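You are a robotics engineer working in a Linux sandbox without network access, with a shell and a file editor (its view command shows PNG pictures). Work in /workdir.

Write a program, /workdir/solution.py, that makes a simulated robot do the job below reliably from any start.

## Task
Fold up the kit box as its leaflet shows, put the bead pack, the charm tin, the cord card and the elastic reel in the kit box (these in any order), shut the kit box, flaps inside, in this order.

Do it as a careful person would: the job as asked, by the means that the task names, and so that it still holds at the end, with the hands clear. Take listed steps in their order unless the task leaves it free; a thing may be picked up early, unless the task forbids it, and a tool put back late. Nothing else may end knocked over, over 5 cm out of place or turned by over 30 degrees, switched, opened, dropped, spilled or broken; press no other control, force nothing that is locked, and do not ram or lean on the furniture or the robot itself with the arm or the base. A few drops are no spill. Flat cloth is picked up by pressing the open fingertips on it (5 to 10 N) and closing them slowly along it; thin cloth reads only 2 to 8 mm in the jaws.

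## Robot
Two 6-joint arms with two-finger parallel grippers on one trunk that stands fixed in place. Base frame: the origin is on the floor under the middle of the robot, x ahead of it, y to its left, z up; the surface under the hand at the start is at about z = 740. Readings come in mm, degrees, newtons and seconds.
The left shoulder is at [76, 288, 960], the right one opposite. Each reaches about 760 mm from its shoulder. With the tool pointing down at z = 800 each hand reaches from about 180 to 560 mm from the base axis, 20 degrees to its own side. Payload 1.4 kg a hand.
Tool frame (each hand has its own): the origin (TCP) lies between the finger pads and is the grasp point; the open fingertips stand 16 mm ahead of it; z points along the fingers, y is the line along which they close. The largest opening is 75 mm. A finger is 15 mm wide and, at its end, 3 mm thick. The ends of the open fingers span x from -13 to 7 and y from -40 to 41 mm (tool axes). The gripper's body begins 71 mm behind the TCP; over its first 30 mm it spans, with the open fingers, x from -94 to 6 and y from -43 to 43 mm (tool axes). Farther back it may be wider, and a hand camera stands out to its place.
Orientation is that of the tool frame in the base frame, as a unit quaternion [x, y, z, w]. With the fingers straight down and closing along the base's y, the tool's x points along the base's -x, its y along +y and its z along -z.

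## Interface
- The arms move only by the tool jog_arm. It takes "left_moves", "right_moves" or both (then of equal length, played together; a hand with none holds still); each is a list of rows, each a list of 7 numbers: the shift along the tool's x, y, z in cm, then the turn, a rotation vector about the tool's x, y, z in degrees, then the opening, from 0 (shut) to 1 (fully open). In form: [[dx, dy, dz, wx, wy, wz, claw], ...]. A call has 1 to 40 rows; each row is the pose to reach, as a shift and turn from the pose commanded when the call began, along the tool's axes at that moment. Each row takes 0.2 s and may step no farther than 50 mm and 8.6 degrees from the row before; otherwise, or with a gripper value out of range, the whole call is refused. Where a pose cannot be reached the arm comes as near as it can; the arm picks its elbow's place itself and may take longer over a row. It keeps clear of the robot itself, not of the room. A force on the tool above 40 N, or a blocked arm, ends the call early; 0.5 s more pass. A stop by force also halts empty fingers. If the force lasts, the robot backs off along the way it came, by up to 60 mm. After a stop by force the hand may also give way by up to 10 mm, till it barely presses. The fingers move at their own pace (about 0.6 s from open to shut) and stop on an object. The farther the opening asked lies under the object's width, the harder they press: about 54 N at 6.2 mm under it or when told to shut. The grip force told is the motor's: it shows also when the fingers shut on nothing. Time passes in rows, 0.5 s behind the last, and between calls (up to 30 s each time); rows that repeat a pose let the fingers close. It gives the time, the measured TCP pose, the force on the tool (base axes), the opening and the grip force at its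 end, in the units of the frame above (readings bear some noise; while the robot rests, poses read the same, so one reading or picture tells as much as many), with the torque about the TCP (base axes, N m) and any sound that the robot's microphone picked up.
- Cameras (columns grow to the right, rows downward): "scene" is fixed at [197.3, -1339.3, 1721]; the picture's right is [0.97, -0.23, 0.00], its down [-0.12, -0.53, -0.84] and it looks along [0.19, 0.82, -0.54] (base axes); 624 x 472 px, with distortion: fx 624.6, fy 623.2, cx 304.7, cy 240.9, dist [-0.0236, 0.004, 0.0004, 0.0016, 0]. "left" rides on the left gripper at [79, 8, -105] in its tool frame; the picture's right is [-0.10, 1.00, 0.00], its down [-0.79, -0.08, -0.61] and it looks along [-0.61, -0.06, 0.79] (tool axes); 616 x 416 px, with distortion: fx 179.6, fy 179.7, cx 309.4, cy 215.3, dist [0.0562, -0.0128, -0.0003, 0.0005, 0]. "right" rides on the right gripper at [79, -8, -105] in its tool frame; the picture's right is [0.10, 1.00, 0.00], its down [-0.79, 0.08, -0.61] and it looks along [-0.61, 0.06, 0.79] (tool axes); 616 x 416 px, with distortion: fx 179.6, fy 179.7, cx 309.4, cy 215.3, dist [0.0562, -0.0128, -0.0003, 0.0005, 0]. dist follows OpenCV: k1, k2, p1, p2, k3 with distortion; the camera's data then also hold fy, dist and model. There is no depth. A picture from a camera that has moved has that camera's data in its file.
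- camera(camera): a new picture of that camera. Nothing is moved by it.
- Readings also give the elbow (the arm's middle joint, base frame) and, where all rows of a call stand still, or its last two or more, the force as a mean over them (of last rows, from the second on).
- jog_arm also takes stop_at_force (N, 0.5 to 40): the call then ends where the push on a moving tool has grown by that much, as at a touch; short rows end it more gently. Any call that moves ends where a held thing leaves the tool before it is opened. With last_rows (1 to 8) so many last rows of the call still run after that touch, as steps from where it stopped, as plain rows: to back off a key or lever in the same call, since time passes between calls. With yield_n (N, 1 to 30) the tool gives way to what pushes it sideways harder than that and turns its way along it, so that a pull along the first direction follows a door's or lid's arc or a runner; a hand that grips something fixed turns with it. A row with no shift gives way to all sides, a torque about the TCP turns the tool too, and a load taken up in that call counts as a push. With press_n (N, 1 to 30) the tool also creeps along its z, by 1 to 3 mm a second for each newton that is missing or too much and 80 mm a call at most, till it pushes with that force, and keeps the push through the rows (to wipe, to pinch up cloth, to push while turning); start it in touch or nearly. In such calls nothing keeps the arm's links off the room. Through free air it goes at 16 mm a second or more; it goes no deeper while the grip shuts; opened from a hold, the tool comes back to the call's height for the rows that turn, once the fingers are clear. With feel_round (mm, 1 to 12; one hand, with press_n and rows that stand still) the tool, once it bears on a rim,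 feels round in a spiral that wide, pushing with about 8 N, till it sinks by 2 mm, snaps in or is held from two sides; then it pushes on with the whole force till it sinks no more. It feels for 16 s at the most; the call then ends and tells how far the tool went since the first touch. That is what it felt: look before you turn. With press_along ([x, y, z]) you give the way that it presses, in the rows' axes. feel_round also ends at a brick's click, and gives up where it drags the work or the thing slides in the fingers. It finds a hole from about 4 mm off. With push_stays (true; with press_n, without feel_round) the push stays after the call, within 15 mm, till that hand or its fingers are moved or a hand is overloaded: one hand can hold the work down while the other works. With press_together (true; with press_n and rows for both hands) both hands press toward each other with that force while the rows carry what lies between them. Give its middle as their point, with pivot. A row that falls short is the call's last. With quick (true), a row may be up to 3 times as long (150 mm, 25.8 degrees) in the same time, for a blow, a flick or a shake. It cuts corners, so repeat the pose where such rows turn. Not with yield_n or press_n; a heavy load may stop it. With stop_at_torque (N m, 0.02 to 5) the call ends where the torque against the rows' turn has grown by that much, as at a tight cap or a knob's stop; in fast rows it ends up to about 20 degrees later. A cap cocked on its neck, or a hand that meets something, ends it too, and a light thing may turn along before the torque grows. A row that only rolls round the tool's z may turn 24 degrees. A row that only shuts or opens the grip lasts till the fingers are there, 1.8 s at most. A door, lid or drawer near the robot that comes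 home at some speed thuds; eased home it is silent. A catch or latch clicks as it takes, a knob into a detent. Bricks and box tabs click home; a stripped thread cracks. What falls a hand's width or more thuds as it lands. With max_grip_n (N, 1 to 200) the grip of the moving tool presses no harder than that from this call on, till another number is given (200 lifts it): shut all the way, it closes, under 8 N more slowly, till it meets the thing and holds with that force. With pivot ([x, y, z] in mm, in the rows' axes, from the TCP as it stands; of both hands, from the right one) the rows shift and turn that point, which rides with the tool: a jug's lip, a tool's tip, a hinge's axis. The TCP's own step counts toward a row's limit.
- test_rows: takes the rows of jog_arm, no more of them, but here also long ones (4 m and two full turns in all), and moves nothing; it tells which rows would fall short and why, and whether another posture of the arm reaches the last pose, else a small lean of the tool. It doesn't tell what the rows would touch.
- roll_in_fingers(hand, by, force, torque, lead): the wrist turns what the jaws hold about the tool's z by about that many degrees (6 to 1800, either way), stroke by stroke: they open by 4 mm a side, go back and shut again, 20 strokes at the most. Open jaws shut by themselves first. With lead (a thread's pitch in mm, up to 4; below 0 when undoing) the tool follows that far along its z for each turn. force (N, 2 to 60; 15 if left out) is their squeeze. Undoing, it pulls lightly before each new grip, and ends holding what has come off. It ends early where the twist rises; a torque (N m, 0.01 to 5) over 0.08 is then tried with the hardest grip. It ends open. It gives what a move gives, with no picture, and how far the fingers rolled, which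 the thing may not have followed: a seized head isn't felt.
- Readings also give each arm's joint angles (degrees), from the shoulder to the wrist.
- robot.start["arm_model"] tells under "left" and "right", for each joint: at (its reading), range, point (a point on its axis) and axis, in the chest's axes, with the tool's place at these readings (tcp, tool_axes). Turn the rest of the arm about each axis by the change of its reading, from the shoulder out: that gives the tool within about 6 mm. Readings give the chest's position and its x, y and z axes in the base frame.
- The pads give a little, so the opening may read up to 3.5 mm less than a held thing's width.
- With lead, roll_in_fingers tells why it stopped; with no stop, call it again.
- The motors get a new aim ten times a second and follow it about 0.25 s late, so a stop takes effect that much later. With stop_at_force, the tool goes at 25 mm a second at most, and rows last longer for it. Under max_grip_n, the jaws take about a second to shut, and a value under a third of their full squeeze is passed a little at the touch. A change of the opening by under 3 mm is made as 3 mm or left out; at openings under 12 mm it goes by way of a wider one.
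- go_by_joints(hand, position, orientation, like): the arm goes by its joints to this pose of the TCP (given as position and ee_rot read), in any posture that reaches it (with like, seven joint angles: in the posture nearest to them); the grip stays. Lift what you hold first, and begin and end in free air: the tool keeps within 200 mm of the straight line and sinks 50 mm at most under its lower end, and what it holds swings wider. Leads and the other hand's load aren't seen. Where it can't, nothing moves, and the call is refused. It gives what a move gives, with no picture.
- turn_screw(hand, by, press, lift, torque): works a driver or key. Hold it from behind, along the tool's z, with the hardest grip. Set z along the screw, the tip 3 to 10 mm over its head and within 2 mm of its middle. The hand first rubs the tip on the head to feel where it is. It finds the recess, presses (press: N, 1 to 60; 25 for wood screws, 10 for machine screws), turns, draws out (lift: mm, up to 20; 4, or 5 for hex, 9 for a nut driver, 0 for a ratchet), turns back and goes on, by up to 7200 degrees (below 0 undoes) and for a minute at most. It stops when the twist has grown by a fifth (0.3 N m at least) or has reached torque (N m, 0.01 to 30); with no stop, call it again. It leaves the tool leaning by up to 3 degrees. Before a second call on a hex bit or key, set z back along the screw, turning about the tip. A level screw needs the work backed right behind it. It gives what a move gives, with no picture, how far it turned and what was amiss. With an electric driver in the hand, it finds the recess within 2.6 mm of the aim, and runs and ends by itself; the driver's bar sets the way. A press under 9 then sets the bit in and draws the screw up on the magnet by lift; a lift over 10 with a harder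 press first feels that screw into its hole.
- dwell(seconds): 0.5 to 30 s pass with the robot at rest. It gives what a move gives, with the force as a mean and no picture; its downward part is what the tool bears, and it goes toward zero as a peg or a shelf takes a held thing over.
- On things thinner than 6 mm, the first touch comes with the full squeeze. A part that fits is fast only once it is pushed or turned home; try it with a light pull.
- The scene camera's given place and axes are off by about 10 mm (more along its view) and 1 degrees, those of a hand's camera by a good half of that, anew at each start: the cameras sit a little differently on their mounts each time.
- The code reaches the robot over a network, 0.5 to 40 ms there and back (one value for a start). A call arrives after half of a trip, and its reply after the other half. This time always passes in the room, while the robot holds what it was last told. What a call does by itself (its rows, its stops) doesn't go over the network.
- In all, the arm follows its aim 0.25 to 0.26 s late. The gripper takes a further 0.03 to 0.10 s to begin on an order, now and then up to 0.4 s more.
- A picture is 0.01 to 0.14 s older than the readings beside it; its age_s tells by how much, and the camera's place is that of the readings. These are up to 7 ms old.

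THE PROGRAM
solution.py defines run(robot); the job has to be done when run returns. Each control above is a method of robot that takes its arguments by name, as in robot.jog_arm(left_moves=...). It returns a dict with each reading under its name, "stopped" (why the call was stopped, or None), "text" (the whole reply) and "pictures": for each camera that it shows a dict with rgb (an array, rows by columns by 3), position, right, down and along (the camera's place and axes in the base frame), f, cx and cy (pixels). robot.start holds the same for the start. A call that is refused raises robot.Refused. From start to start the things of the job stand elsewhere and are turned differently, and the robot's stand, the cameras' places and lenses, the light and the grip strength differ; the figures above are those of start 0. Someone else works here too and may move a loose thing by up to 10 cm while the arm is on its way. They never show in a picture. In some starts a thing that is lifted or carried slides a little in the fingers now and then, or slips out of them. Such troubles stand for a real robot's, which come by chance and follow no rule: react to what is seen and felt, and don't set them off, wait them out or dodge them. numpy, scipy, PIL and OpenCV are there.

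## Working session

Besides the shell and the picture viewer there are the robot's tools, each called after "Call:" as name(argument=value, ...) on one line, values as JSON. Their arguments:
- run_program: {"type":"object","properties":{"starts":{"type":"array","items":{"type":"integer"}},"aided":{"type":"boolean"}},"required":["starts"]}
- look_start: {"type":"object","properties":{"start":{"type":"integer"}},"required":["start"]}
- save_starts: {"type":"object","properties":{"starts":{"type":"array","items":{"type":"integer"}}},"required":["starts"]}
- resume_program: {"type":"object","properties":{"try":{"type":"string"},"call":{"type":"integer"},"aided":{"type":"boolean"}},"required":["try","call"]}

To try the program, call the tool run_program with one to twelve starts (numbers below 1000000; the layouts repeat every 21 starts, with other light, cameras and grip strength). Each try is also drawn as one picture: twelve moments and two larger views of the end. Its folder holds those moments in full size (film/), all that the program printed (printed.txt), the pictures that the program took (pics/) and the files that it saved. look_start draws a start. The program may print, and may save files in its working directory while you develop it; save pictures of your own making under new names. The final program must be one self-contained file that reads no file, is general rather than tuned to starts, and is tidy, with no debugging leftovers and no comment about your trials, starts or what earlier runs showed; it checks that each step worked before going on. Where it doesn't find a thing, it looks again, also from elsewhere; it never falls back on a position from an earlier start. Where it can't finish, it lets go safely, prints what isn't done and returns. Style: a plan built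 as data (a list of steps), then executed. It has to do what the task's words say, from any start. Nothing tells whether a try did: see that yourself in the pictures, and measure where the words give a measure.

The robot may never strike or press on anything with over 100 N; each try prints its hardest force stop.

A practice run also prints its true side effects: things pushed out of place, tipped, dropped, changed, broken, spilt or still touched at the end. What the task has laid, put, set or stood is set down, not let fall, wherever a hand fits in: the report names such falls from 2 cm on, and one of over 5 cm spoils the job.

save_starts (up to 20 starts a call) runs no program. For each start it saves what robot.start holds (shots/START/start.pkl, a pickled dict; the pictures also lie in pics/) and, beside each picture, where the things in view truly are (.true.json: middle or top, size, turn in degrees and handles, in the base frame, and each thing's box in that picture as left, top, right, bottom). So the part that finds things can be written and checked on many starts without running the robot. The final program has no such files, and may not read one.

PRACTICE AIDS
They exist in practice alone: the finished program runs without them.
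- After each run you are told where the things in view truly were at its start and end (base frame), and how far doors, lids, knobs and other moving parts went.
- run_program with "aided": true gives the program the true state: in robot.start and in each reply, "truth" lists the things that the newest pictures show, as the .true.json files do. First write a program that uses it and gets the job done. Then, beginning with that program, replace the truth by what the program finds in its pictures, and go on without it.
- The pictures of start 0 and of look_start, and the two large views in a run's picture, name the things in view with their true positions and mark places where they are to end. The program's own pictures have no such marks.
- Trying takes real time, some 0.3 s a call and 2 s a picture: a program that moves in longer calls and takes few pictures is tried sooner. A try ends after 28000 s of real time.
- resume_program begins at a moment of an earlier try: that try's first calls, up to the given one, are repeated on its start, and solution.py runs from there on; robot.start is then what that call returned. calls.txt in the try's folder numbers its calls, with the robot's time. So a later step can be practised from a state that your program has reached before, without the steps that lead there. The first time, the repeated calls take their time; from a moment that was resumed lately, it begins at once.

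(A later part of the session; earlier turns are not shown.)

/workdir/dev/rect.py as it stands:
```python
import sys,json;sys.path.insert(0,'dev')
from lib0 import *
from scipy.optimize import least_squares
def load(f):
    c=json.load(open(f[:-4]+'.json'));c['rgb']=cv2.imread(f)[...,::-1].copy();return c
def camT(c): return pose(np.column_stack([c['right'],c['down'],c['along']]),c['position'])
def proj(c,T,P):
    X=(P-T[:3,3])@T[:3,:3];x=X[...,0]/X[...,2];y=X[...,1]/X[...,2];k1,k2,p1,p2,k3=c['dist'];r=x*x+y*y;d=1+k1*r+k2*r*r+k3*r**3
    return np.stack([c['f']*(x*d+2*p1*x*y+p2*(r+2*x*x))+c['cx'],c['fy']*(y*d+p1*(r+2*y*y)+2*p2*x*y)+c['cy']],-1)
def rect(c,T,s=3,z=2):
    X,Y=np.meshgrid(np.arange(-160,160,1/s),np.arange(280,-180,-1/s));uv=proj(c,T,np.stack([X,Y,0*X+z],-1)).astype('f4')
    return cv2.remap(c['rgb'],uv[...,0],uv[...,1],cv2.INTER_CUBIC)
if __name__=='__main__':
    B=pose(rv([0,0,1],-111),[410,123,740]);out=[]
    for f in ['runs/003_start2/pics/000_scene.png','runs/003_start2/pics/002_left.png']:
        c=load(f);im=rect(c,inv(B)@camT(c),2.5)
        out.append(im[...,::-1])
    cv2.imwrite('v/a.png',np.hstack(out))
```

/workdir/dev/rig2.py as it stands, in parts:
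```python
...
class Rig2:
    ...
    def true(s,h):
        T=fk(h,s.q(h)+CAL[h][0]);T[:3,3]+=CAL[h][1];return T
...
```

View /workdir/v/a.png

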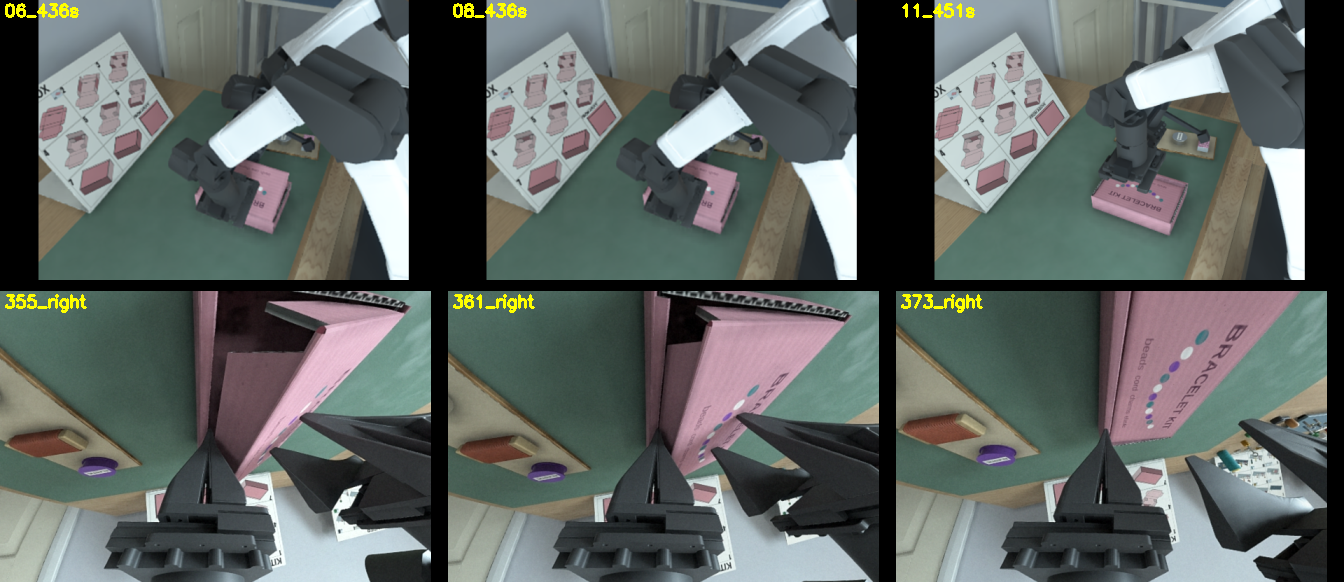

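```bash
cd /workdir; cat dev/lay.py; echo ----; cat dev/top.py; echo ----; cat dev/flat.py; echo ----; cat dev/ba.py; echo; python3 -c "
import json;d=json.load(open('shots/7/pics/000_scene.true.json'));print(json.dumps(d)[:2500])"; ls shots/7 shots/7/pics v
```

```text
import json,glob,numpy as np,cv2
img=np.full((4*300,5*330,3),255,np.uint8)
def things(s):
    d={}
    for c in('scene','left','right'):
        j=json.load(open(f'/workdir/shots/{s}/pics/000_{c}.true.json'))
        for t in (j if isinstance(j,list) else j['things']): d[t['name']]=t
    return d
for s in range(20):
    d=things(s)
    o=np.array([(s%5)*330,(s//5)*300])
    px=lambda p:(o+[165+(60-p[1])*.36,295-(p[0]-50)*.36]).astype(int)
    def poly(c,yaw,pts,col):
        a=np.radians(yaw);R=np.array([[np.cos(a),-np.sin(a)],[np.sin(a),np.cos(a)]])
        cv2.polylines(img,[np.array([px(c[:2]+R@p) for p in np.array(pts,float)])],True,col,1)
    b=d['kit box'];c=np.array(b['centre'])
    poly(c,b['yaw'],[(-91,-157),(91,-157),(96,-116),(139,-116),(139,113),(126,150),(126,206),(87,225),(74,260),(-74,260),(-87,225),(-126,206),(-126,150),(-139,113),(-139,-116),(-96,-116)],(200,0,200))
    poly(c,b['yaw'],[(-96,-64),(96,-64),(96,64),(-96,64)],(200,0,200))
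    for n,t in d.items():
        if n.startswith('kit box') or 'centre' not in t: continue
        w,h=t['size'][0]/2,t['size'][1]/2
        poly(np.array(t['centre']),t['yaw'],[(-w,-h),(w,-h),(w,h),(-w,h)],(0,100,0))
    for y in(300,-300): cv2.circle(img,tuple(px([60,y])),3,(0,0,0),-1)
    for x in(300,600): cv2.line(img,tuple(px([x,450])),tuple(px([x,-350])),(220,220,220))
    cv2.line(img,tuple(px([100,0])),tuple(px([850,0])),(220,220,220))
    cv2.putText(img,f"{s} {c[:2]} {b['yaw']}",tuple(o+[5,15]),0,.45,(0,0,0))
cv2.imwrite('/workdir/v/a.png',img)
----
import sys;sys.path.insert(0,'dev')
from rect import *
out=[]
for s in range(20):
    c=load(f'shots/{s}/pics/000_scene.png');T=camT(c)
    Y,X=np.meshgrid(np.arange(700,-600,-3.6),np.arange(1000,100,-3.6));uv=proj(c,T,np.stack([X,Y,0*X+740],-1)).astype('f4')
    im=cv2.remap(c['rgb'],uv[...,0],uv[...,1],cv2.INTER_LINEAR)[...,::-1].copy()
    px=lambda x,y:(int((700-y)/3.6),int((1000-x)/3.6))
    for y in(-300,0,300): cv2.line(im,px(100,y),px(1000,y),(0,255,255),1)
    for x in(300,600): cv2.line(im,px(x,700),px(x,-600),(0,255,255),1)
    cv2.putText(im,str(s),(3,20),0,.7,(0,0,255),2);out.append(im)
cv2.imwrite('v/a.png',np.vstack([np.hstack(out[i:i+4]) for i in range(0,20,4)]))
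----
import sys,json;sys.path.insert(0,'dev')
from lib1 import *
from rect import load,camT,proj,rect
from scipy.optimize import least_squares
from scipy.ndimage import map_coordinates as mc
HALF=[[(0,260),(78,260),(88,225)],[(93,218),(125,206),(125,153),(112,130),(100,116)],[(99,110),(130,110),(138,95),(138,62)],[(139.5,60),(139.5,-60)],[(138,-62),(138,-99),(130,-116),(99,-116)],[(93,-117),(93,-155),(73,-155)],[(68,-158.5),(38,-158.5)],[(34,-155),(0,-155)]]
def samples(H,step=3):
    P=[];N=[];I=[];k=0
    for L in H:
        for a,b in zip(L,L[1:]):
            a=np.array(a,float);b=np.array(b,float);l=np.linalg.norm(b-a);d=(b-a)/l
            for t in np.arange(2.5,l-2,step):
                for s in(1,-1):
                    p=a+d*t;P.append([s*p[0],p[1],2]);N.append([-s*d[1],d[0],0]);I.append(k)
            k+=1
    return np.array(P),np.array(N),np.array(I)
def feat(rgb):
    f=cv2.GaussianBlur(rgb.astype('f4'),(0,0),0.7);return f
def find(c,T,P,N,R):
    f=c.setdefault('ff',feat(c['rgb']));uv=proj(c,T,P);tn=np.cross(N,[0,0,1]);t=proj(c,T,P+tn*.5)-uv;t/=np.linalg.norm(t,axis=1)[:,None];n=np.column_stack([t[:,1],-t[:,0]]);n*=np.sign(((proj(c,T,P+N*.5)-uv)*n).sum(1))[:,None]
    s=np.arange(-R-3,R+3.01,.5);Q=uv[:,None]+n[:,None]*s[None,:,None]
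    v=np.stack([mc(f[...,k],[Q[...,1],Q[...,0]],order=1,cval=np.nan) for k in range(3)],-1)
    rg=v[...,0]-v[...,1];ch=rg/(v.sum(-1)+20)
    g=v[:,4:-8,0]*0+ (v[:,5:-7,0]-v[:,7:-5,0])
    ok=(ch[:,:-12]>0.04)&(ch[:,12:]<-0.03)
    g=np.where(ok,np.nan_to_num(g),0);k=g.argmax(1);i=np.arange(len(k));good=(g[i,k]>8)&(k>0)&(k<g.shape[1]-1)&(((P-T[:3,3])@T[:3,2])>20)&(np.abs(((P-T[:3,3])@T[:3,:2])/((P-T[:3,3])@T[:3,2:3])).max(1)<1.9)
    k=np.clip(k,1,g.shape[1]-2);a,b,d=g[i,k-1],g[i,k],g[i,k+1];off=s[6:-6][k]+.5*np.clip(.5*(a-d)/(a-2*b+d-1e-9),-1,1)
    return uv+n*off[:,None],n,good
def fit(c,T,H=HALF,Rs=(25,15,8,4,3)):
    P,N,I=samples(H)
    for R in Rs:
        q,n,g=find(c,T,P,N,R)
        mk=lambda x:pose(Rot.from_rotvec(x[3:]/200).as_matrix()@T[:3,:3],T[:3,3]+x[:3])
        r=least_squares(lambda x:np.r_[((proj(c,mk(x),P[g])-q[g])*n[g]).sum(1),x*.01],np.zeros(6),loss='cauchy',f_scale=R/6);T=mk(r.x)
    return T,r.fun[:-6],g
if __name__=='__main__':
    L=pickle.load(open('runs/004_start19/cal.pkl','rb'));B=pose(Rz(-93),[462,67,740]);acc=0;W=0;out=[]
    for e in L:
        c=e['pic'];T0=inv(B)@camT(c);T,res,g=fit(c,T0);D=inv(T0)@T
        print(e['h'],g.sum(),'%.2f'%np.median(abs(res)),(B@T)[:3,3]-camT(c)[:3,3],rotvec((B@T)[:3,:3]@camT(c)[:3,:3].T),ik(e['h'],read(e['r'],e['h']))-ik(e['h'],e['cmd']))
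        e['T']=B@T;c.pop('ff')
        im=rect(c,T,3).astype('f4');X,Y=np.meshgrid(np.arange(-160,160,1/3),np.arange(280,-180,-1/3));Xc=(np.stack([X,Y,0*X],-1)-T[:3,3])@T[:3,:3]
        w=((im.max(-1)>75)&(np.abs(Xc[...,:2]/Xc[...,2:]).max(-1)<1.8)&(Xc[...,2]>0)).astype('u1');w=cv2.morphologyEx(w,cv2.MORPH_CLOSE,np.ones((17,17)));w=cv2.erode(w,np.ones((9,9)))/np.maximum(Xc[...,2],20)**6
        acc=acc+im*w[...,None];W=W+w
    pickle.dump(L,open('dev/cal19.pkl','wb'))
    im=(acc/(W[...,None]+1e-30)).astype('u1')[...,::-1].copy()
    for Lq in HALF:
        for s in(1,-1): cv2.polylines(im,[np.array([[(s*x+160)*3*16,(280-y)*3*16] for x,y in Lq],int)],False,(255,0,0),1,16,4)
    cv2.imwrite('v/a.png',im)
----
import sys;sys.path.insert(0,'dev')
from flat import *
L=pickle.load(open('dev/cal19.pkl','rb'));B=pose(Rz(-93),[462,67,740])
del L[7]
H=[[(0,260),(74,260),(88,225)],[(93,218),(125,206),(125,153),(112,130),(100,116)],[(99,114),(128,114),(138,95),(138,62)],[(139.5,60),(139.5,-60)],[(138,-62),(138,-99),(130,-116),(99,-116)],[(93,-117),(91,-155),(73,-155)],[(68,-158.5),(38,-158.5)],[(34,-155),(0,-155)]]
CRE=[((-85,64),(85,64)),((-85,-64),(85,-64)),((-85,107),(85,107)),((-80,225),(80,225)),((96.5,-55),(96.5,55)),((-96.5,-55),(-96.5,55)),((92,120),(92,210)),((-92,120),(-92,210)),((102,61),(135,61)),((-102,61),(-135,61)),((102,-61),(135,-61)),((-102,-61),(-135,-61)),((-85,-107),(85,-107)),((-85,-114),(85,-114))]
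X,Y=np.meshgrid(np.arange(-160,160,1/3),np.arange(280,-180,-1/3))
for it in range(6):
    D={}
    for e in L:
        c=e['pic'];T,res,g=fit(c,inv(B)@e['T'],H,(5,3));e['T']=B@T
        P,N,I=samples(H);q,n,g=find(c,T,P,N,5);uv=proj(c,T,P);sc=((proj(c,T,P+N)-uv)*n).sum(1);d=((q-uv)*n).sum(1)/sc
        facing=((T[:3,3]-P)*N).sum(1)/np.abs(T[2,3])
        for i in np.where(g&(sc>0.7))[0]: D.setdefault(I[i],[]).append((abs(P[i,0]),P[i,1],d[i],sc[i],facing[i]))
    k=0;H2=[]
    for Lq in H:
        lines=[]
        for a,b in zip(Lq,Lq[1:]):
            a=np.array(a,float);b=np.array(b,float);d=unit(b-a);n=np.array([-d[1],d[0]]);A=np.array(D.get(k,[(*a,0,1,0),(*b,0,1,0)]));t=(A[:,:2]-a)@d;l=np.linalg.norm(b-a)
            straight=abs(d).min()<1e-6
            r=least_squares(lambda x:np.r_[(x[0]+x[1]*(t/l-.5)*(not straight)-A[:,2])*A[:,3],x[1]*.3],[0,0],loss='cauchy',f_scale=.5).x
            if it==5: print(k,len(A),np.round(r,2).tolist(),'facing',np.median(A[A[:,4]>.3,2]).round(2),'away',np.median(A[A[:,4]<-.3,2]).round(2))
            lines.append((a+n*(r[0]-r[1]/2),b+n*(r[0]+r[1]/2)) if not straight else (a+n*r[0],b+n*r[0]));k+=1
        V=[lines[0][0]]
        for (a,b),(c_,d) in zip(lines,lines[1:]):
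            t=np.linalg.solve(np.column_stack([b-a,c_-d]),c_-a);V.append(a+t[0]*(b-a))
        V.append(lines[-1][1]);H2.append([tuple(v) for v in V])
    H=H2
print([np.round(h,1).tolist() for h in H])
acc=0;W=0
for e in L:
    c=e['pic'];T=inv(B)@e['T'];c.pop('ff');im=rect(c,T,3).astype('f4');Xc=(np.stack([X,Y,0*X],-1)-T[:3,3])@T[:3,:3]
    w=((im.max(-1)>75)&(np.abs(Xc[...,:2]/Xc[...,2:]).max(-1)<1.8)&(Xc[...,2]>0)).astype('u1');w=cv2.morphologyEx(w,cv2.MORPH_CLOSE,np.ones((17,17)));w=cv2.erode(w,np.ones((9,9)))/np.maximum(Xc[...,2],20)**3
    acc=acc+im*w[...,None];W=W+w
im=acc/(W[...,None]+1e-30);G=im[...,0]
from scipy.ndimage import gaussian_filter1d as gf
for a,b in CRE:
    a=np.array(a,float);b=np.array(b,float);n=np.abs(unit(b-a)[::-1]);s=np.arange(-3.5,3.5,.1);Q=(a+np.linspace(0,1,60)[:,None]*(b-a))[:,None]+s[None,:,None]*n
    v=gf(mc(G,[(280-Q[...,1])*3,(Q[...,0]+160)*3],order=1).mean(0),4);print(a,'%.1f'%s[v.argmin()],end='; ')
pickle.dump(L,open('dev/cal19b.pkl','wb'))
im=im.astype('u1')[...,::-1].copy();cv2.imwrite('dev/template.png',im)
# kinematic error models
for h in BASE:
    E=[e for e in L if e['h']==h]
    def model(x,e,lv):
        q=ik(h,read(e['r'],h));T0,P,A=chain(h,q);M=inv(read(e['r'],h))@camT(e['pic']);qq=q+x[:6]
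        if lv>=1:
            com=[(P[1]+P[2])/2,(P[2]+P[3])/2,P[4]+T0[:3,2]*40];ms=[1.2,1.0,1.3]
            tau=np.array([sum(np.cross(c-P[j],[0,0,-m*9.8e-3])@A[j] for k,(c,m) in enumerate(zip(com,ms)) if k+1>=min(j,3)) for j in range(6)]);qq=qq+x[15:21]*tau
        if lv>=2: qq=qq+x[21:27]*(ik(h,e['cmd'])-q)
        if lv>=3: qq=qq+x[27:33]*(q-[30,45,80,30,90,40])/50
        T=fk(h,qq)@M@pose(Rot.from_rotvec(np.radians(x[6:9])).as_matrix(),x[9:12]);return pose(Rz(x[12]),[0,0,0])@T+np.pad(np.array([[x[13]],[x[14]]]),((0,2),(3,0)))
    for lv in range(4):
        def res(x):
            o=[]
            for e in E:
                T=model(x,e,lv);tip=inv(camT(e['pic']))@read(e['r'],h)@[0,0,16,1];o+=[*((T-e['T'])@tip)[:3],*rotvec(T[:3,:3]@e['T'][:3,:3].T)*2]
            return np.r_[o,x[:12]*.1,x[12:15],x[15:]*.2]
        r=least_squares(res,np.zeros(33));o=r.fun[:len(E)*6].reshape(-1,6);print('\n',h,lv,'rms',np.round(np.sqrt((o**2).mean(0))/[1,1,1,2,2,2],2).tolist(),r.x)

{"time_s": 0.0, "things": [{"name": "kit box", "centre": [494.0, 216.0, 741.0], "size": [193.0, 128.0, 3.0], "yaw": -81.0, "tilt": 0, "foot_top_z": [740.0, 743.0], "box": [296, 276, 387, 359]}, {"name": "bead pack", "centre": [606.0, -111.0, 754.0], "size": [58.0, 30.0, 17.0], "yaw": 59.0, "tilt": 0, "foot_top_z": [746.0, 763.0], "box": [275, 197, 301, 218]}, {"name": "kit box inside", "top": [495.0, 216.0, 743.0], "size": [166.0, 91.0], "yaw": -81.0}, {"name": "charm tin", "centre": [546.0, -74.0, 754.0], "size": [43.0, 43.0, 17.0], "yaw": 59.0, "tilt": 0, "foot_top_z": [746.0, 763.0], "box": [305, 209, 325, 225]}, {"name": "cord card", "centre": [482.0, -35.0, 754.0], "size": [62.0, 32.0, 17.0], "yaw": 59.0, "tilt": 0, "foot_top_z": [746.0, 763.0], "box": [331, 217, 357, 238]}, {"name": "elastic reel",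 "centre": [418.0, 4.0, 754.0], "size": [46.0, 46.0, 16.0], "yaw": 59.0, "tilt": 0, "foot_top_z": [746.0, 762.0], "box": [364, 230, 388, 249]}, {"name": "kit box inner wall", "centre": [360.0, 195.0, 741.0], "handles": [[347.0, 193.0, 741.0]], "moves": "turns", "axis": [-0.16, 0.99, 0.0], "pivot": [381.0, 198.0, 741.0], "now": -0.0, "shut_open": [90.0, 0.0], "box": [390, 275, 441, 349]}, {"name": "kit box wall top", "centre": [384.0, 199.0, 741.0], "moves": "turns", "axis": [-0.16, 0.99, 0.0], "pivot": [388.0, 199.0, 741.0], "now": -0.0, "shut_open": [90.0, 0.0], "box": [387, 276, 417, 349]}, {"name": "kit box front wall", "centre": [409.0, 203.0, 741.0], "moves": "turns", "axis": [-0.16, 0.99, 0.0], "pivot": [430.0, 206.0, 741.0], "now": -0.0, "shut_open": [90.0, 0.0], "box": [364, 275, 414, 353]}, {"name": "kit box right front ear", "centre": [426.0, 86.0, 741.0], "handles": [[404.0, 87.0, 741.0]], "moves": "turns", "axis": [-0.16, 0.99, 0.0], "pivot": [453.0, 89.0, 741.0], "now": -0.0, "shut_open": [90.0, 0.0], "box": [358, 262, 391, 276]}, {"name": "kit box left front ear", "centre": [388.0, 319.0, 741.0], "handles": [[369.0, 307.0, 741.0]], "moves": "turns", "axis": [-0.16, 0.99, 0.0], "pivot": [415.0, 324.0, 741.0], "now": -0.0, "shut_open": [90.0, 0.0], "box": [385, 351, 424, 372]}, {"name": "kit box right side", "centre": [512.0, 100.0, 741.0], "moves": "turns", "axis": [-0.99, -0.16, 0.0], "pivot": [509.0, 121.0, 741.0], "now": 0.0, "shut_open": [90.0, 0.0], "box": [296, 263, 362, 281]}, {"name": "beige goods board", "centre": [512.0, -53.0, 743.0], "size": [100.0, 290.0, 6.0], "yaw": 59.0, "tilt": 0, "foot_top_z": [740.0, 746.0], "box": [262, 197,
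shots/7:
pics
start.pkl

shots/7/pics:
000_left.json
000_left.png
000_left.true.json
000_right.json
000_right.png
000_right.true.json
000_scene.json
000_scene.png
000_scene.true.json

v:
a.png
b.png
lay.png
```

View /workdir/v/lay.png

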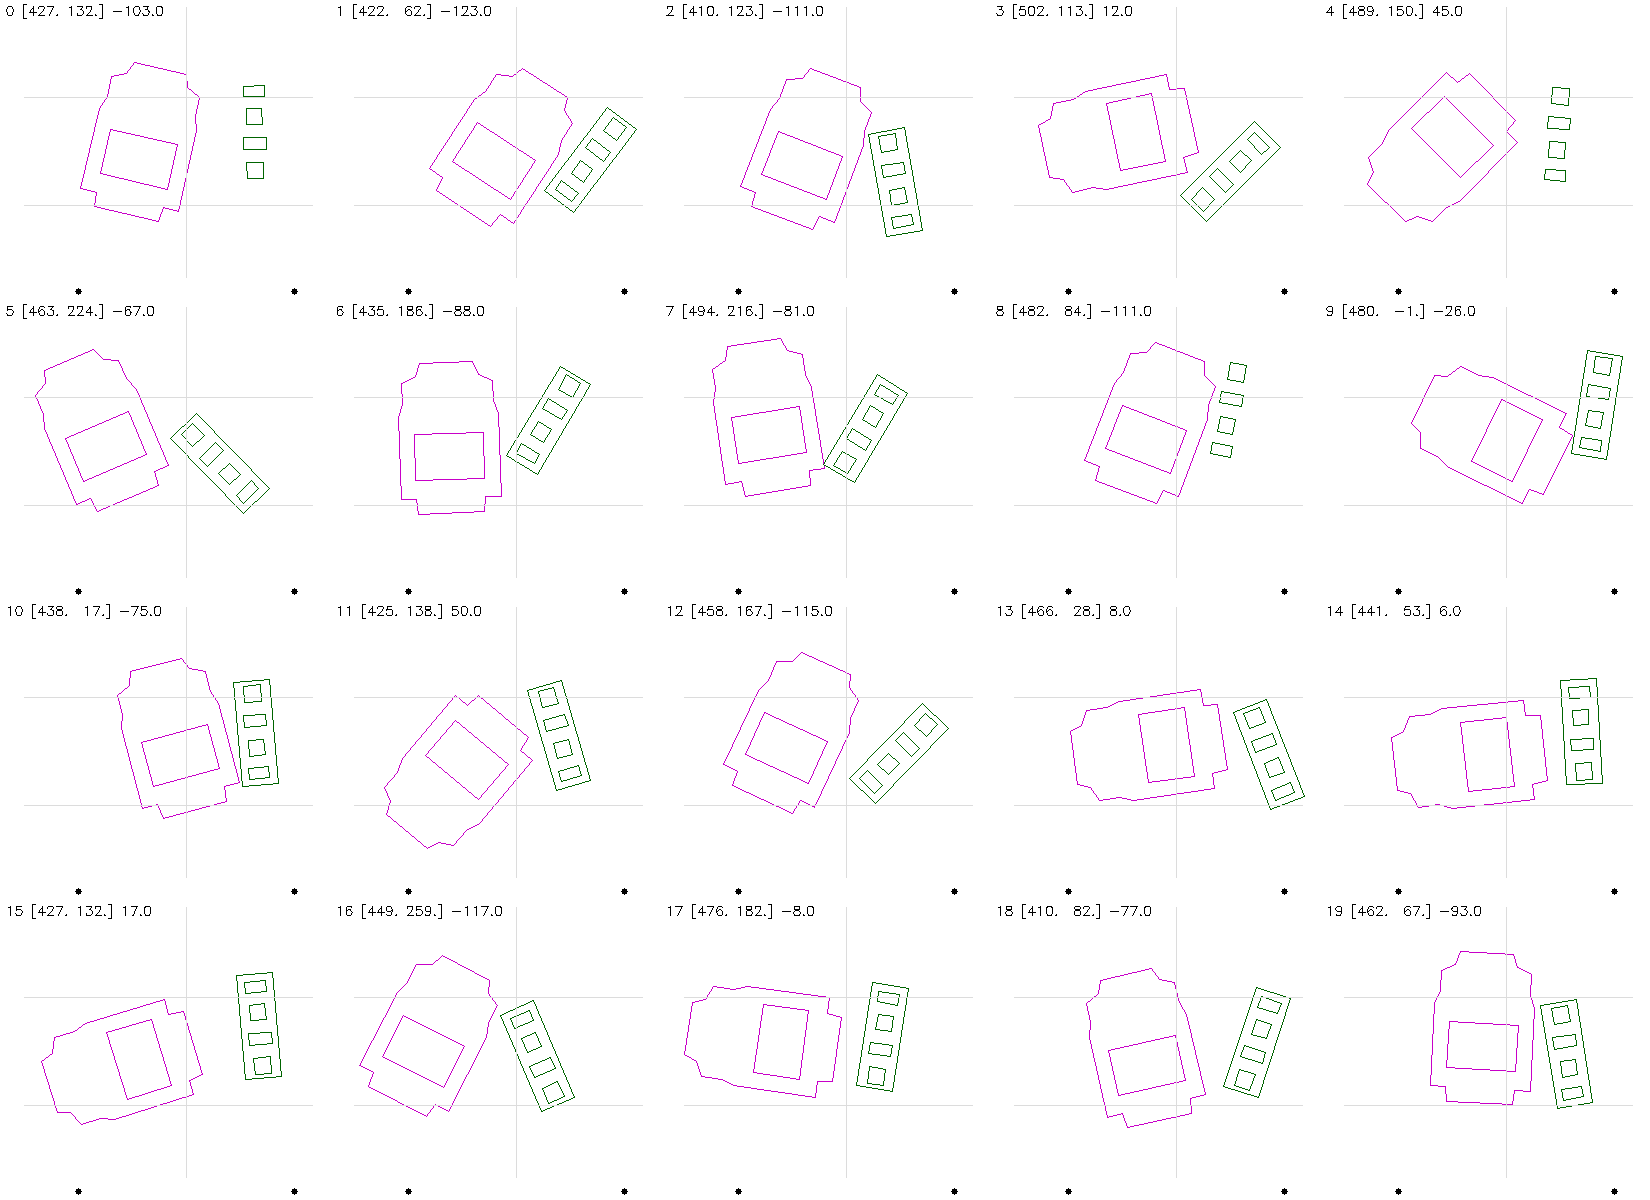

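```bash
cd /workdir; cat dev/rect.py; python3 dev/top.py; for f in 13 16 20 21 22 23 24 27 32 33 34; do echo "#### e$f"; cat dev/e$f.py; done
```

```text
import sys,json;sys.path.insert(0,'dev')
from lib0 import *
from scipy.optimize import least_squares
def load(f):
    c=json.load(open(f[:-4]+'.json'));c['rgb']=cv2.imread(f)[...,::-1].copy();return c
def camT(c): return pose(np.column_stack([c['right'],c['down'],c['along']]),c['position'])
def proj(c,T,P):
    X=(P-T[:3,3])@T[:3,:3];x=X[...,0]/X[...,2];y=X[...,1]/X[...,2];k1,k2,p1,p2,k3=c['dist'];r=x*x+y*y;d=1+k1*r+k2*r*r+k3*r**3
    return np.stack([c['f']*(x*d+2*p1*x*y+p2*(r+2*x*x))+c['cx'],c['fy']*(y*d+p1*(r+2*y*y)+2*p2*x*y)+c['cy']],-1)
def rect(c,T,s=3,z=2):
    X,Y=np.meshgrid(np.arange(-160,160,1/s),np.arange(280,-180,-1/s));uv=proj(c,T,np.stack([X,Y,0*X+z],-1)).astype('f4')
    return cv2.remap(c['rgb'],uv[...,0],uv[...,1],cv2.INTER_CUBIC)
if __name__=='__main__':
    B=pose(rv([0,0,1],-111),[410,123,740]);out=[]
    for f in ['runs/003_start2/pics/000_scene.png','runs/003_start2/pics/002_left.png']:
        c=load(f);im=rect(c,inv(B)@camT(c),2.5)
        out.append(im[...,::-1])
    cv2.imwrite('v/a.png',np.hstack(out))
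#### e13
def run(robot):
    g=Rig3(robot)
    g.go(right=hand([150,-30,120],lean(20,0),X),left=hand([-20,0,60],lean(10,230),X),claw=dict(right=0,left=1))
    P=lambda x,y,z,a=0:hand([x,y,z],lean(0,0),Rz(a)@X)
    g.go(left=P(-20,0,10));g.go(left=P(-20,0,2),F=dict(left=[0,0,-12]),mm=5)
    g.go(left=P(-44,-40,2,8),F=dict(left=[-4,-7,-12]),mm=5,hold=2)
    g.go(left=P(-44,-40,2,8),F=dict(left=[0,0,-3]));g.up('left',50);g.show('up','left');g.rebox()
    h,s,N='left',-1,8
    def Lh(r,z,phi): 
        T=hand([s*r,0,z],lean(phi,0),X);T[:3,3]+=T[:3,1]*np.sign(T[0,1])*s*2;return T
    g.go(left=[Lh(155,50,0),Lh(150,8,0)],claw=dict(left=0));g.hold('right',45,0,20)
    g.go(**{h:Lh(148,0,0)},F={h:[0,0,-3]},mm=5)
    g.go(**{h:Lh(140,0,0)},F={h:[-3*s,0,-3]},mm=3)
    g.go(**{h:Lh(140,0,0)},F={h:[-N*s,0,-3]},mm=3)
    for a in(10,20,30):
        c,n=np.cos(np.radians(a)),np.sin(np.radians(a));p=min(a/5,4)
        g.go(**{h:Lh(96.5+43*c,43*n,a*.9)},F={h:[-s*(N*c+p*n),0,p*c-N*n]},mm=4,deg=5);g.show(f'up{a}',h)
    g.go(**{h:[Lh(152,20,20),Lh(152,4,-35)]})
    R=frame(lean(35,180),X)
    g.go(left=hand([-131,0,2],R[:,2],X),mm=6)
    g.arc('left',[-96.5,0,1],[-1,0,0],[0,0,1],R,31,10,143,3,7,step=25,tag='L')
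    g.up('left',70);g.mark('left up')
    g.up('right',80)
    g.go(right=[hand([165,0,80],lean(35,0),X),hand([160,0,8],lean(35,0),X)])
    def pinch(a,z=25,roll=10):
        M=pose(np.eye(3),[-96.5,0,1])@pose(Ry(-a),[0,0,0]);return M@hand([0,0,z],[0,0,-1],X)
    g.go(left=pinch(10,70),claw=dict(left=.5));g.go(left=pinch(10,18));g.go(left=pinch(10,18),claw=dict(left=0),hold=4);g.show('pinched','left')
    for a in(20,30,40):
        g.go(left=pinch(a,18));g.show(f'tilt{a}','left')
    g.pic('right')
    g.go(right=hand([125,0,3],lean(35,0),X),mm=10);g.show('under','right')
    g.go(left=pinch(15,18));g.show('down','left','right')
    g.go(left=pinch(15,18),claw=dict(left=.5),hold=2);g.go(left=pinch(15,80));g.show('off','right');g.rebox()
    g.hold('left',-35,0,20,l=30);g.show('held','right')
    g.arc('right',[96.5,0,1],[1,0,0],[0,0,1],frame(lean(35,0),X),31,10,143,3,7,step=25,tag='R')
    g.wait(5);g.show('waited')
    g.up('right',70);g.mark('right up');g.pic('left','right')
#### e16
def about(p,R): return pose(np.eye(3),p)@pose(R,[0,0,0])@pose(np.eye(3),-np.array(p))
def run(robot):
    g=Rig3(robot)
    R=frame(lean(35,180),X)
    g.arc('left',[-96.5,0,1],[-1,0,0],[0,0,1],R,31,140,150,12,12,step=20,tag='L');g.wait(10);g.show('waited')
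    g.up('left',70);g.mark('left up')
    g.up('right',50)
    g.hold('right',112,0,15,l=40)
    def pinch(a,z=22):
        p=(about([96.5,0,1],Ry(a))@[-96.5,0,1,1])[:3]
        return pose(Ry(-12+a*.5),p)@hand([0,10,z],[0,0,-1],X)
    g.go(left=pinch(0,70),claw=dict(left=.5));g.go(left=pinch(0));g.go(left=pinch(0),claw=dict(left=0),hold=4);g.show('pinched','left')
    for a in(15,30,40):
        g.go(left=pinch(a));g.show(f'tilt{a}','left')
    g.pic('right')
    g.go(left=[pinch(a) for a in(30,20,14)]);g.show('down','left','right')
    g.up('right',40);g.go(left=pinch(0));g.show('down','left')
    g.go(left=pinch(0),claw=dict(left=.5),hold=2);g.go(left=pinch(0,80));g.show('off','right')
    g.hold('left',-30,0,20,l=30);g.show('held','right');g.rebox()
    R=frame(lean(35,0),X)
    g.go(right=[hand([160,0,40],R[:,2],X),hand([155,0,4],R[:,2],X)]);g.go(right=hand([131,0,2],R[:,2],X),mm=6)
    g.arc('right',[96.5,0,1],[1,0,0],[0,0,1],R,31,10,143,3,7,step=25,tag='R')
    g.arc('right',[96.5,0,1],[1,0,0],[0,0,1],R,31,140,160,17,17,step=20,tag='R')
    g.up('right',70);g.mark('right up');g.pic('left','right')
#### e20
def run(robot):
    g=Rig3(robot)
    g.up('left',70);g.go(right=hand([160,-30,120],lean(30,0),X))
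    drag(g,'left',(415,60,-70),at=(-10,0))
    drag(g,'left',(410,60,-90),at=(-10,0))
    g.hold('left',-50,-10,14,l=25)
    for h,o,s in[('right','left',1),('left','right',-1)]:
        if s<0: g.hold(o,50,-10,14,l=25)
        g.pic(o);g.rebox()
        front_ear(g,h,s);back_ear(g,h,s)
        g.up(o,80)
    g.wait(10);g.pic('left','right');g.mark('end')
#### e21
def run(robot):
    g=Rig3(robot);g.pic('left');g.rebox()
    g.go(right=side_grip(1,0,108,75),left=side_grip(-1,15,103,75),claw=dict(left=.6,right=.6))
    g.go(right=side_grip(1,0,108,22),left=side_grip(-1,15,103,20))
    g.go(right=side_grip(1,0,95,22),left=side_grip(-1,15,96,20),claw=dict(left=.1,right=.1),hold=3);g.show('straight','left','right')
    g.go(left=side_grip(-1),claw=dict(left=0),hold=3)
    g.go(right=side_grip(1,0,95,22),claw=dict(right=.25),hold=2);g.go(right=[side_grip(1,0,95,90),hand([230,-60,140],lean(20,0),X)]);g.show('released','left')
    T=side_grip(-1);carry(g,'left',T,(420,105,-10));g.pic('left');g.show('carried','left')
    K=inv(pose(Rz(g.box['yaw']),[*g.box['centre'][:2],740]))@g.B;g.rebox();T=K@T
    H=lambda p,l,gap=0:hand(p,lean(l,270),XF,y=gap/2+1.5)
    g.go(left=about([0,260,0],Rx(-4.5))@T,right=H([35,-185,60],55),claw=dict(right=0));g.go(right=H([35,-170,7],55));g.pic('right');g.show('lifted','left','right')
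    g.go(right=H([35,-145,6],55),mm=8);g.go(left=T,F=dict(left=[0,0,-10]),mm=5,hold=2);g.show('lowered','left','right');g.mark('under')
    for a in(25,38,50,65,80,92):
        p,n=front_path(a,0)
        if a<50: p=np.array([35,-64-91*cs(a)[0],1.5+91*cs(a)[1]])+[0,13,-18]
        g.go(right=H(p,np.interp(a,[50,90],[55,35])),F=dict(right=2.5*n),mm=7);g.show(f'wall{a}','right')
    g.pic('left','right');g.mark('wall up')
    for phi in(20,40,60,80,100,120,140,160,175):
        p,n=front_path(90,phi);l=np.interp(phi,[0,45,90,135],[35,30,15,0]);gap=min(phi*1.2,(p[1]-1.5+67.5)/cs(l)[0]+max(0,90-phi)*.5)
        g.go(right=H(p,l,gap),F=dict(right=5*n*(1 if phi<110 else np.array([1,.3,1]))),claw=dict(right=gap/75),mm=4,hold=1);g.show(f'roll{phi}','right')
        if phi in(80,140): g.pic('left')
    g.go(right=hand([35,-59.5,20],[0,0,-1],XF),claw=dict(right=0),hold=5);g.show('squeezed','right');g.pic('left','right');g.mark('squeezed')
    g.go(right=hand([35,-59.5,20],[0,0,-1],XF),claw=dict(right=.5),hold=5);g.show('opened','right');g.pic('left','right')
#### e22
def run(robot):
    g=Rig3(robot);g.pic('left');g.watch=['front wall','wall top','inner wall','right side']
    g.rebox();T=inv(g.B)@g.aim['left'];carry(g,'left',T,(405,90,-10));g.pic('left');g.rebox();G=inv(g.B)@g.true('left');T=inv(g.B)@g.aim['left']
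    H=lambda p,l,gap=0:hand(p,lean(l,270),XF,y=gap/2+1.5)
    g.go(left=about([0,260,0],Rx(-5.5))@T,right=H([10,-175,60],50),claw=dict(right=0));g.go(right=H([10,-168,9],50));g.show('lifted','left','right')
    g.go(right=H([10,-140,8],50),mm=8);g.go(left=T,right=H([10,-140,8],50),F=dict(left=[0,-2,-6],right=[0,2,2]),mm=5,hold=2);g.show('lowered','left','right')
    follow(g,'left',G)
    s=trace(g,'right',front_path,12,90,13,2.5,6,'left',G,tag='wall');g.mark('wall up')
    s=trace(g,'right',front_path,s,250,14,4,10,'left',G,tag='roll');g.pic('left');g.mark('rolled')
    R=Ry(-15)@frame([0,0,-1],XF);Q=hand([10,-60,15],R[:,2],R[:,0],xo=4)
    g.go(right=Q,claw=dict(right=0),hold=5);g.show('squeezed','right');g.pic('left','right');g.mark('squeezed')
    g.go(right=Q,claw=dict(right=.5),hold=5);g.show('opened','right');g.pic('left','right')
#### e23
def run(robot):
    g=Rig3(robot)
    R=Ry(-15)@frame([0,0,-1],XF);Q=lambda gap,z:hand([10,-66+gap/2,z],R[:,2],R[:,0],xo=4)
    for gap,z,f in((20,24,8),(15,21,8),(12,20,10),(12,17,14)):
        g.go(right=Q(gap,z),F=dict(right=[0,0,-f]),claw=dict(right=gap/75),hold=2,mm=4);g.show(f'sq{gap}','right');print(g.r['right_grasp_force'])
    for N,z,f in((8,15,18),(15,12,25),(30,10,30)):
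        g.go(right=Q(9,z),F=dict(right=[0,0,-f]),claw=dict(right=0),hold=6,mm=4,opt=dict(max_grip_n=N));g.show(f'N{N}','right');print(g.r['right_grasp_force'])
    g.pic('left')
    g.go(right=Q(9,20),claw=dict(right=.5),hold=5);g.show('opened','right');g.pic('left','right')
#### e24
def run(robot):
    g=Rig3(robot);g.rebox()
    T=inv(g.B)@g.true('left');g.go(left=T,claw=dict(left=.3),hold=3,opt=dict(max_grip_n=200));g.up('left',90);g.go(left=hand([-60,150,130],lean(20,90),XF));g.pic('left');g.show('free','right')
    g.up('right',70)
    R=Ry(-15)@frame(lean(10,270),XF);Q=lambda z:hand([10,-60.5,z],R[:,2],R[:,0],xo=4)
    g.go(right=Q(65),claw=dict(right=0),hold=2);g.go(right=Q(49),mm=5)
    for f in(3,7,14,22,30):
        g.go(right=Q(47),F=dict(right=[0,0,-f]),hold=3);g.show(f'press{f}','right')
    g.up('right',80);g.pic('right','left');g.show('off');g.wait(20);g.show('later')
#### e27
def run(robot):
    g=Rig3(robot);g.rebox()
    R=Ry(-12)@frame([0,0,-1],XF);G=lambda z:hand([0,-60.5,z],R[:,2],R[:,0])
    g.go(right=G(70),claw=dict(right=.5));g.go(right=G(20));g.go(right=G(20),claw=dict(right=0),hold=3);g.show('held','right')
    ang={k:90 for k in PANELS if 'side' in k or 'ear' in k or k in('front wall','wall top','inner wall')}
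    p=(g.B@[0,-60,0,1])[:2];H=Held(g,G(20),[*p,-10,0,0],ang);H.park()
    fold_flat(H,'left lid wing',[445,-30,6,50,20],(1,11),(-1,46))
    fold_flat(H,'right lid wing',[455,15,35,40,-15],(1,8),(1,4))
    fold_flat(H,'flap',[360,0,-20,34,20],(-1,126),(-1,130),[360,0,-20,12,20],[390,30,-19,39,35])
    H.put([400,20,-10,0,0]);g.pic('left');g.mark('lid folded')
#### e32
def run(robot):
    g=Rig3(robot)
    R=Ry(-12)@frame([0,0,-1],XF);G=lambda z:hand([0,-60.5,z],R[:,2],R[:,0])
    ang={k:90 for k in PANELS if 'side' in k or 'ear' in k or 'wing' in k or k in('front wall','wall top','inner wall')}
    H=Held(g,G(20),[455,15,35,40,-15],ang);name='flap';top=105
    F=lambda a,r=19,back=0:fold_tool(name,a,-1,126,r,back=back)
    g.claw['left']=.8;H.put([360,0,-20,34,20]);H.jump(F(15,55,30));H.fix();H.go([F(15,45),F(15)],tag='over',mm=12);H.go(F(15),gap=0,hold=3,tag='pinched',skip=[name])
    H.go([F(a) for a in np.linspace(15,top,7)[1:]],[360,0,-20,20,20],hold=1,mm=10,tag='folded',skip=[name]);H.go([F(a) for a in np.linspace(top,50,5)[1:]],tag='back',skip=[name]);a=H.ang[name]=50
    H.go(F(a),gap=22,hold=1);H.go(F(a,45,35),tag='off',mm=15);H.park();H.put([420,30,0,45,0]);g.claw['left']=0
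    def U(b,l,th,r=95,off=0):
        R=frame(lean(90-th,90),XF)@Ry(-33);return hand((placed('lid',{'back wall':b,'lid':l})@[0,107+r,-off,1])[:3],R[:,2],R[:,0],xo=7)
    H.jump(U(0,0,-22,190,60));H.go(U(0,0,-22,95,20),tag='under');H.go([U(0,0,-22)],mm=10,tag='touch',skip=['lid'])
    H.go([U(10,12,-2,90),U(20,25,20,85)],[420,30,0,0,0],mm=12,tag='lowered',skip=PANELS)
    g.go(right=inv(g.B)@place(420,30,0,0,0,0)@G(20),F=dict(right=[0,0,-5]))
    H.go([U(35,35,30,70),U(55,35,40,60),U(75,30,45,55),U(88,25,45,50)],mm=12,hold=10,tag='up',skip=PANELS)
    H.go([U(70,25,40,55),U(45,18,30,55,10),U(40,15,28,130,20)],mm=15,tag='down',skip=PANELS)
    g.go(right=inv(g.B)@g.true('right'),claw=dict(right=.4),hold=2);g.up('right',75);g.pic('left');g.mark('lid ready')
    close(g)
def close(g):
    g.rebox()
    def Lf(b,l,ln,r,off=0,gap=0,p=25):
        R=frame(lean(ln,90),XF)@Ry(-p);return hand((placed('lid',{'back wall':b,'lid':l})@[0,107+r,-off,1])[:3],R[:,2],R[:,0],xo=7,y=-gap/2-2)
    def fix(sg,r=55):
        A=(placed('lid',{'back wall':90,'lid':90-sg})@[0,107+r,0,1])[1:3];d=np.array([65.5,29])-A;gap=np.hypot(*d)-2
        return Lf(90,90-sg,np.degrees(np.arctan2(-d[1],d[0])),r,0,gap,15),gap/75
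    def rep(t):
        g.pic('left') if not DRY else 0;print(t,'L',g.tip('left')-tipof(inv(g.B)@g.aim['left']),'R',g.tip('right'),' '.join(a for a in g.angs().split() if a.split('=')[0] in('bw','l','lf','rlw','llw','rbe','lbe','fw')),(inv(g.B)@[*g.box['centre'],1])[:3],g.box['yaw'],g.box['tilt'])
    RR=frame(lean(60,270),XF)@Ry(-22);Q=lambda z,y=-42:hand([0,y,z],RR[:,2],RR[:,0],xo=7)
    g.go(right=Q(70),claw=dict(right=0),hold=2);g.go(right=Q(50),mm=6);g.go(right=Q(43),F=dict(right=[0,1,-12]),hold=2);rep('holder')
    g.go(left=Lf(42,14,56,55,9,p=33),mm=12);rep('behind')
    for b,l,ln,r in((55,20,52,55),(70,25,48,55),(85,30,48,55),(91,40,50,55)):
        a=b+l-90;g.go(left=Lf(b,l,ln,r),right=Q(43),mm=8,F=dict(left=[0,-2.5*cs(a)[0],-2.5*cs(a)[1]],right=[0,2.5,-12]));rep(f'push {b} {l}')
    for sg in(42,35,28):
        T,c=fix(sg);g.go(left=T,claw=dict(left=c),mm=6,hold=2,F=dict(left=[0,-3*cs(sg)[1]-1,-3*cs(sg)[0]]));rep(f'slope {sg}')
    g.go(left=T,F=dict(left=[0,-.5,-3.5]));g.pic('right');g.mark('entering')
    def Fp(sg,f,r,off=0):
        M=placed('flap',{'back wall':90,'lid':90-sg,'flap':f});return hand((M@[0,225+r,-off,1])[:3],RR[:,2],RR[:,0],xo=7),M[:3,2]
    g.go(right=Q(48),hold=1);g.go(right=[Q(58,-95),Q(105,-100),Fp(28,52,24,12)[0]],mm=12);rep('at flap');g.pic('right')
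    for sg,f,r,N in((28,62,24,1.5),(27,75,23,4),(25,88,22,6),(22,98,21,8),(18,102,20,8.5),(14,102,20,8.5),(11,100,20,8)):
        T,c=fix(sg);P,n=Fp(sg,f,r);g.go(left=T,right=P,claw=dict(left=c),mm=4,hold=1,F=dict(left=[0,-N*n[1]*.85,-3.5],right=N*n));rep(f'tuck {sg} {f}')
        if sg==18: g.pic('right');g.mark('tucking')
    g.go(left=T,right=P,F=dict(left=[0,0,-4]));g.go(left=T,right=[Q(60,-80),Q(80,-100)],mm=8,F=dict(left=[0,0,-4]));rep('out');g.pic('right')
    for sg,f in((5,6),(0,8),(0,14),(0,20)):
        T,c=fix(sg);g.go(left=T,claw=dict(left=c),F=dict(left=[0,-2,-f]),hold=3);rep(f'press {f}')
    g.pic('right');g.mark('pressed')
    g.go(left=T,claw=dict(left=1),hold=2);rep('easing');g.up('left',110);rep('off');g.wait(20);rep('later');g.pic('right')
#### e33
def run(robot):
    g=Rig3(robot);g.pic('left');g.rebox()
    def P(b,l,ln,r,off=0):
        p=(placed('lid',{'back wall':b,'lid':l})@[0,107+r,-off,1])[:3];return hand(p,lean(ln,90),X,xo=7)
    def rep(t):
        g.pic('left') if not DRY else 0;print(t,'L',g.tip('left')-tipof(inv(g.B)@g.aim['left']),'R',g.tip('right')-tipof(inv(g.B)@g.aim['right']),F['left'],F['right'],' '.join(a for a in g.angs().split() if a.split('=')[0] in('bw','l','lf','llw')),(inv(g.B)@[*g.box['centre'],1])[:3],g.box['yaw'],g.box['tilt'])
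    F={h:np.zeros(3) for h in HANDS}
    def servo(n=1,k=.2,**G):
        for i in range(n):
            g.go(**G,F=F,mm=5)
            for h in G: F[h]=np.clip(F[h]+k*(tipof(G[h])-g.tip(h))*[.3,1,1],-12,12)
    RR=frame(lean(60,270),XF)@Ry(-22);Q=lambda z,y=-45:hand([0,y,z],RR[:,2],RR[:,0],xo=7)
    g.go(left=[P(40,0,50,190,30)],claw=dict(left=.7))
    g.go(right=Q(70),claw=dict(right=0),hold=2);g.go(right=Q(50),mm=6);g.go(right=Q(43),F=dict(right=[0,1,-12]),hold=2);rep('holder')
    g.go(left=P(42,0,56,60,12),mm=12);rep('behind')
    for b,l,ln,r in((55,10,50,60),(72,15,45,60),(88,25,38,60),(91,40,35,62),(91,50,35,64),(91,57,35,66)):
        a=b+l-90;g.go(left=P(b,l,ln,r),right=Q(43),mm=8,F=dict(left=[0,-2*cs(a)[0],-2*cs(a)[1]],right=[0,2.5,-12]));rep(f'push {b} {l}')
    g.go(left=P(90,57,35,66),F=dict(left=[0,0,-2.5]));g.pic('right');rep('eased');g.mark('entering')
    def Fp(sg,f,r,off=0):
        M=placed('flap',{'back wall':90,'lid':90-sg,'flap':f});return hand((M@[0,225+r,-off,1])[:3],RR[:,2],RR[:,0],xo=7)
    g.go(right=Q(48),hold=1);g.go(right=[Q(58,-95),Q(120,-105)],mm=12);g.pic('right');g.rebox();sg=180-g.ang['lid']-g.ang['back wall'];f0=g.ang['lid flap']
    if DRY: sg=30
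    g.go(right=Fp(sg,f0,22,10),mm=12);rep('at flap');F['right'][2]=-1;servo(2,right=Fp(sg-1.5,f0+3,22));rep('on flap');g.pic('right')
    K=lambda y,z:hand([0,y,z],lean(35,90),X,xo=7)
    g.go(left=P(90,57,35,66,18),mm=6);rep('left off');g.go(left=[K(88,75),K(88,30)],mm=15);rep('left behind');g.pic('right');g.mark('handed over')
    servo(2,left=K(67,30),right=Fp(sg-2,f0+5,22));rep('backstop')
    for s,f in((27,60),(26,68),(25,76),(24,84),(23,91),(22,97),(21,101),(20,101),(17,101),(14,100),(12,99)):
        servo(2,left=K(66.5,30),right=Fp(s,f,22));rep(f'tuck {s} {f}')
        if s==20: g.pic('right');g.mark('tucking')
    g.go(left=K(66.5,30),right=Fp(12,99,22),F=dict(left=[0,-1,0]));g.go(right=[Q(60,-75),Q(90,-75)],mm=8);rep('out');g.pic('right')
    RR=frame(lean(25,270),XF)@Ry(-15)
    g.go(right=Q(85,-35))
    for z,f in((60,3),(52,5),(45,8),(45,14),(45,20)):
        g.go(right=Q(z,-38),left=K(66,30),F=dict(left=[0,-3,0],right=[0,1,-f]),hold=3,mm=5);rep(f'press {f}')
    g.pic('right');g.mark('pressed')
    g.up('right',90);rep('right off');g.go(left=[K(90,35),K(100,130)]);rep('off');g.wait(20);rep('later');g.pic('right');g.wait(30);rep('later')
#### e34
def run(robot):
    g=Rig3(robot);g.pic('right')
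    def rep(t):
        g.pic('right') if not DRY else 0;print(t,'L',g.tip('left'),'R',g.tip('right'),F['left'],F['right'],' '.join(a for a in g.angs().split() if a.split('=')[0] in('bw','l','lf','llw','iw')),(inv(g.B)@[*g.box['centre'],1])[:3],g.box['yaw'],g.box['tilt'])
    F={h:g.B[:3,:3].T@g.F[h] for h in HANDS}
    RR=frame(lean(60,270),XF)@Ry(-22);Q=lambda z,y=-45:hand([0,y,z],RR[:,2],RR[:,0],xo=7)
    K=lambda y,z:hand([0,y,z],lean(35,90),X,xo=7)
    Fp=lambda b,l,f:(placed('flap',{'back wall':b,'lid':l,'flap':f})@[0,225+27,0,1])[:3]
    T=inv(g.B)@g.aim['right']
    for s,f in((21,90),(21,96),(20,100),(20,101),(17,101),(14,100),(12,98),(10,97)):
        for i in range(2):
            a=g.ang;b=a['back wall'];e=Fp(b,180-b-s,f)-Fp(b,a['lid'],a['lid flap']);T[:3,3]+=np.clip(.8*e,-5,5)
            F['left'][1]-=np.clip((90-b)*.15,0,.6)
            g.go(left=K(66.5,30),right=T,F=F,mm=5);g.pic('right') if i==0 else 0
        rep(f'tuck {s} {f}')
    g.mark('in')
    p=g.tip('right');g.go(left=K(66.5,30),right=Q(p[2]+3,p[1]-8),F=dict(left=[0,-1.5,0]),hold=1);rep('ease');g.go(right=[Q(60,-75),Q(90,-75)],mm=8);rep('out')
    RR=frame(lean(25,270),XF)@Ry(-15)
    g.go(right=Q(90,-35))
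    for z,f in((60,3),(52,5),(45,8),(45,14),(45,20)):
        g.go(right=Q(z,-38),left=K(66,30),F=dict(left=[0,-3,0],right=[0,0,-f]),hold=3,mm=5);rep(f'press {f}')
    g.mark('pressed')
    g.up('right',90);rep('right off');g.go(left=[K(90,35),K(100,130)]);rep('off');g.wait(20);rep('later');g.wait(30);rep('later');g.pic('left')
```

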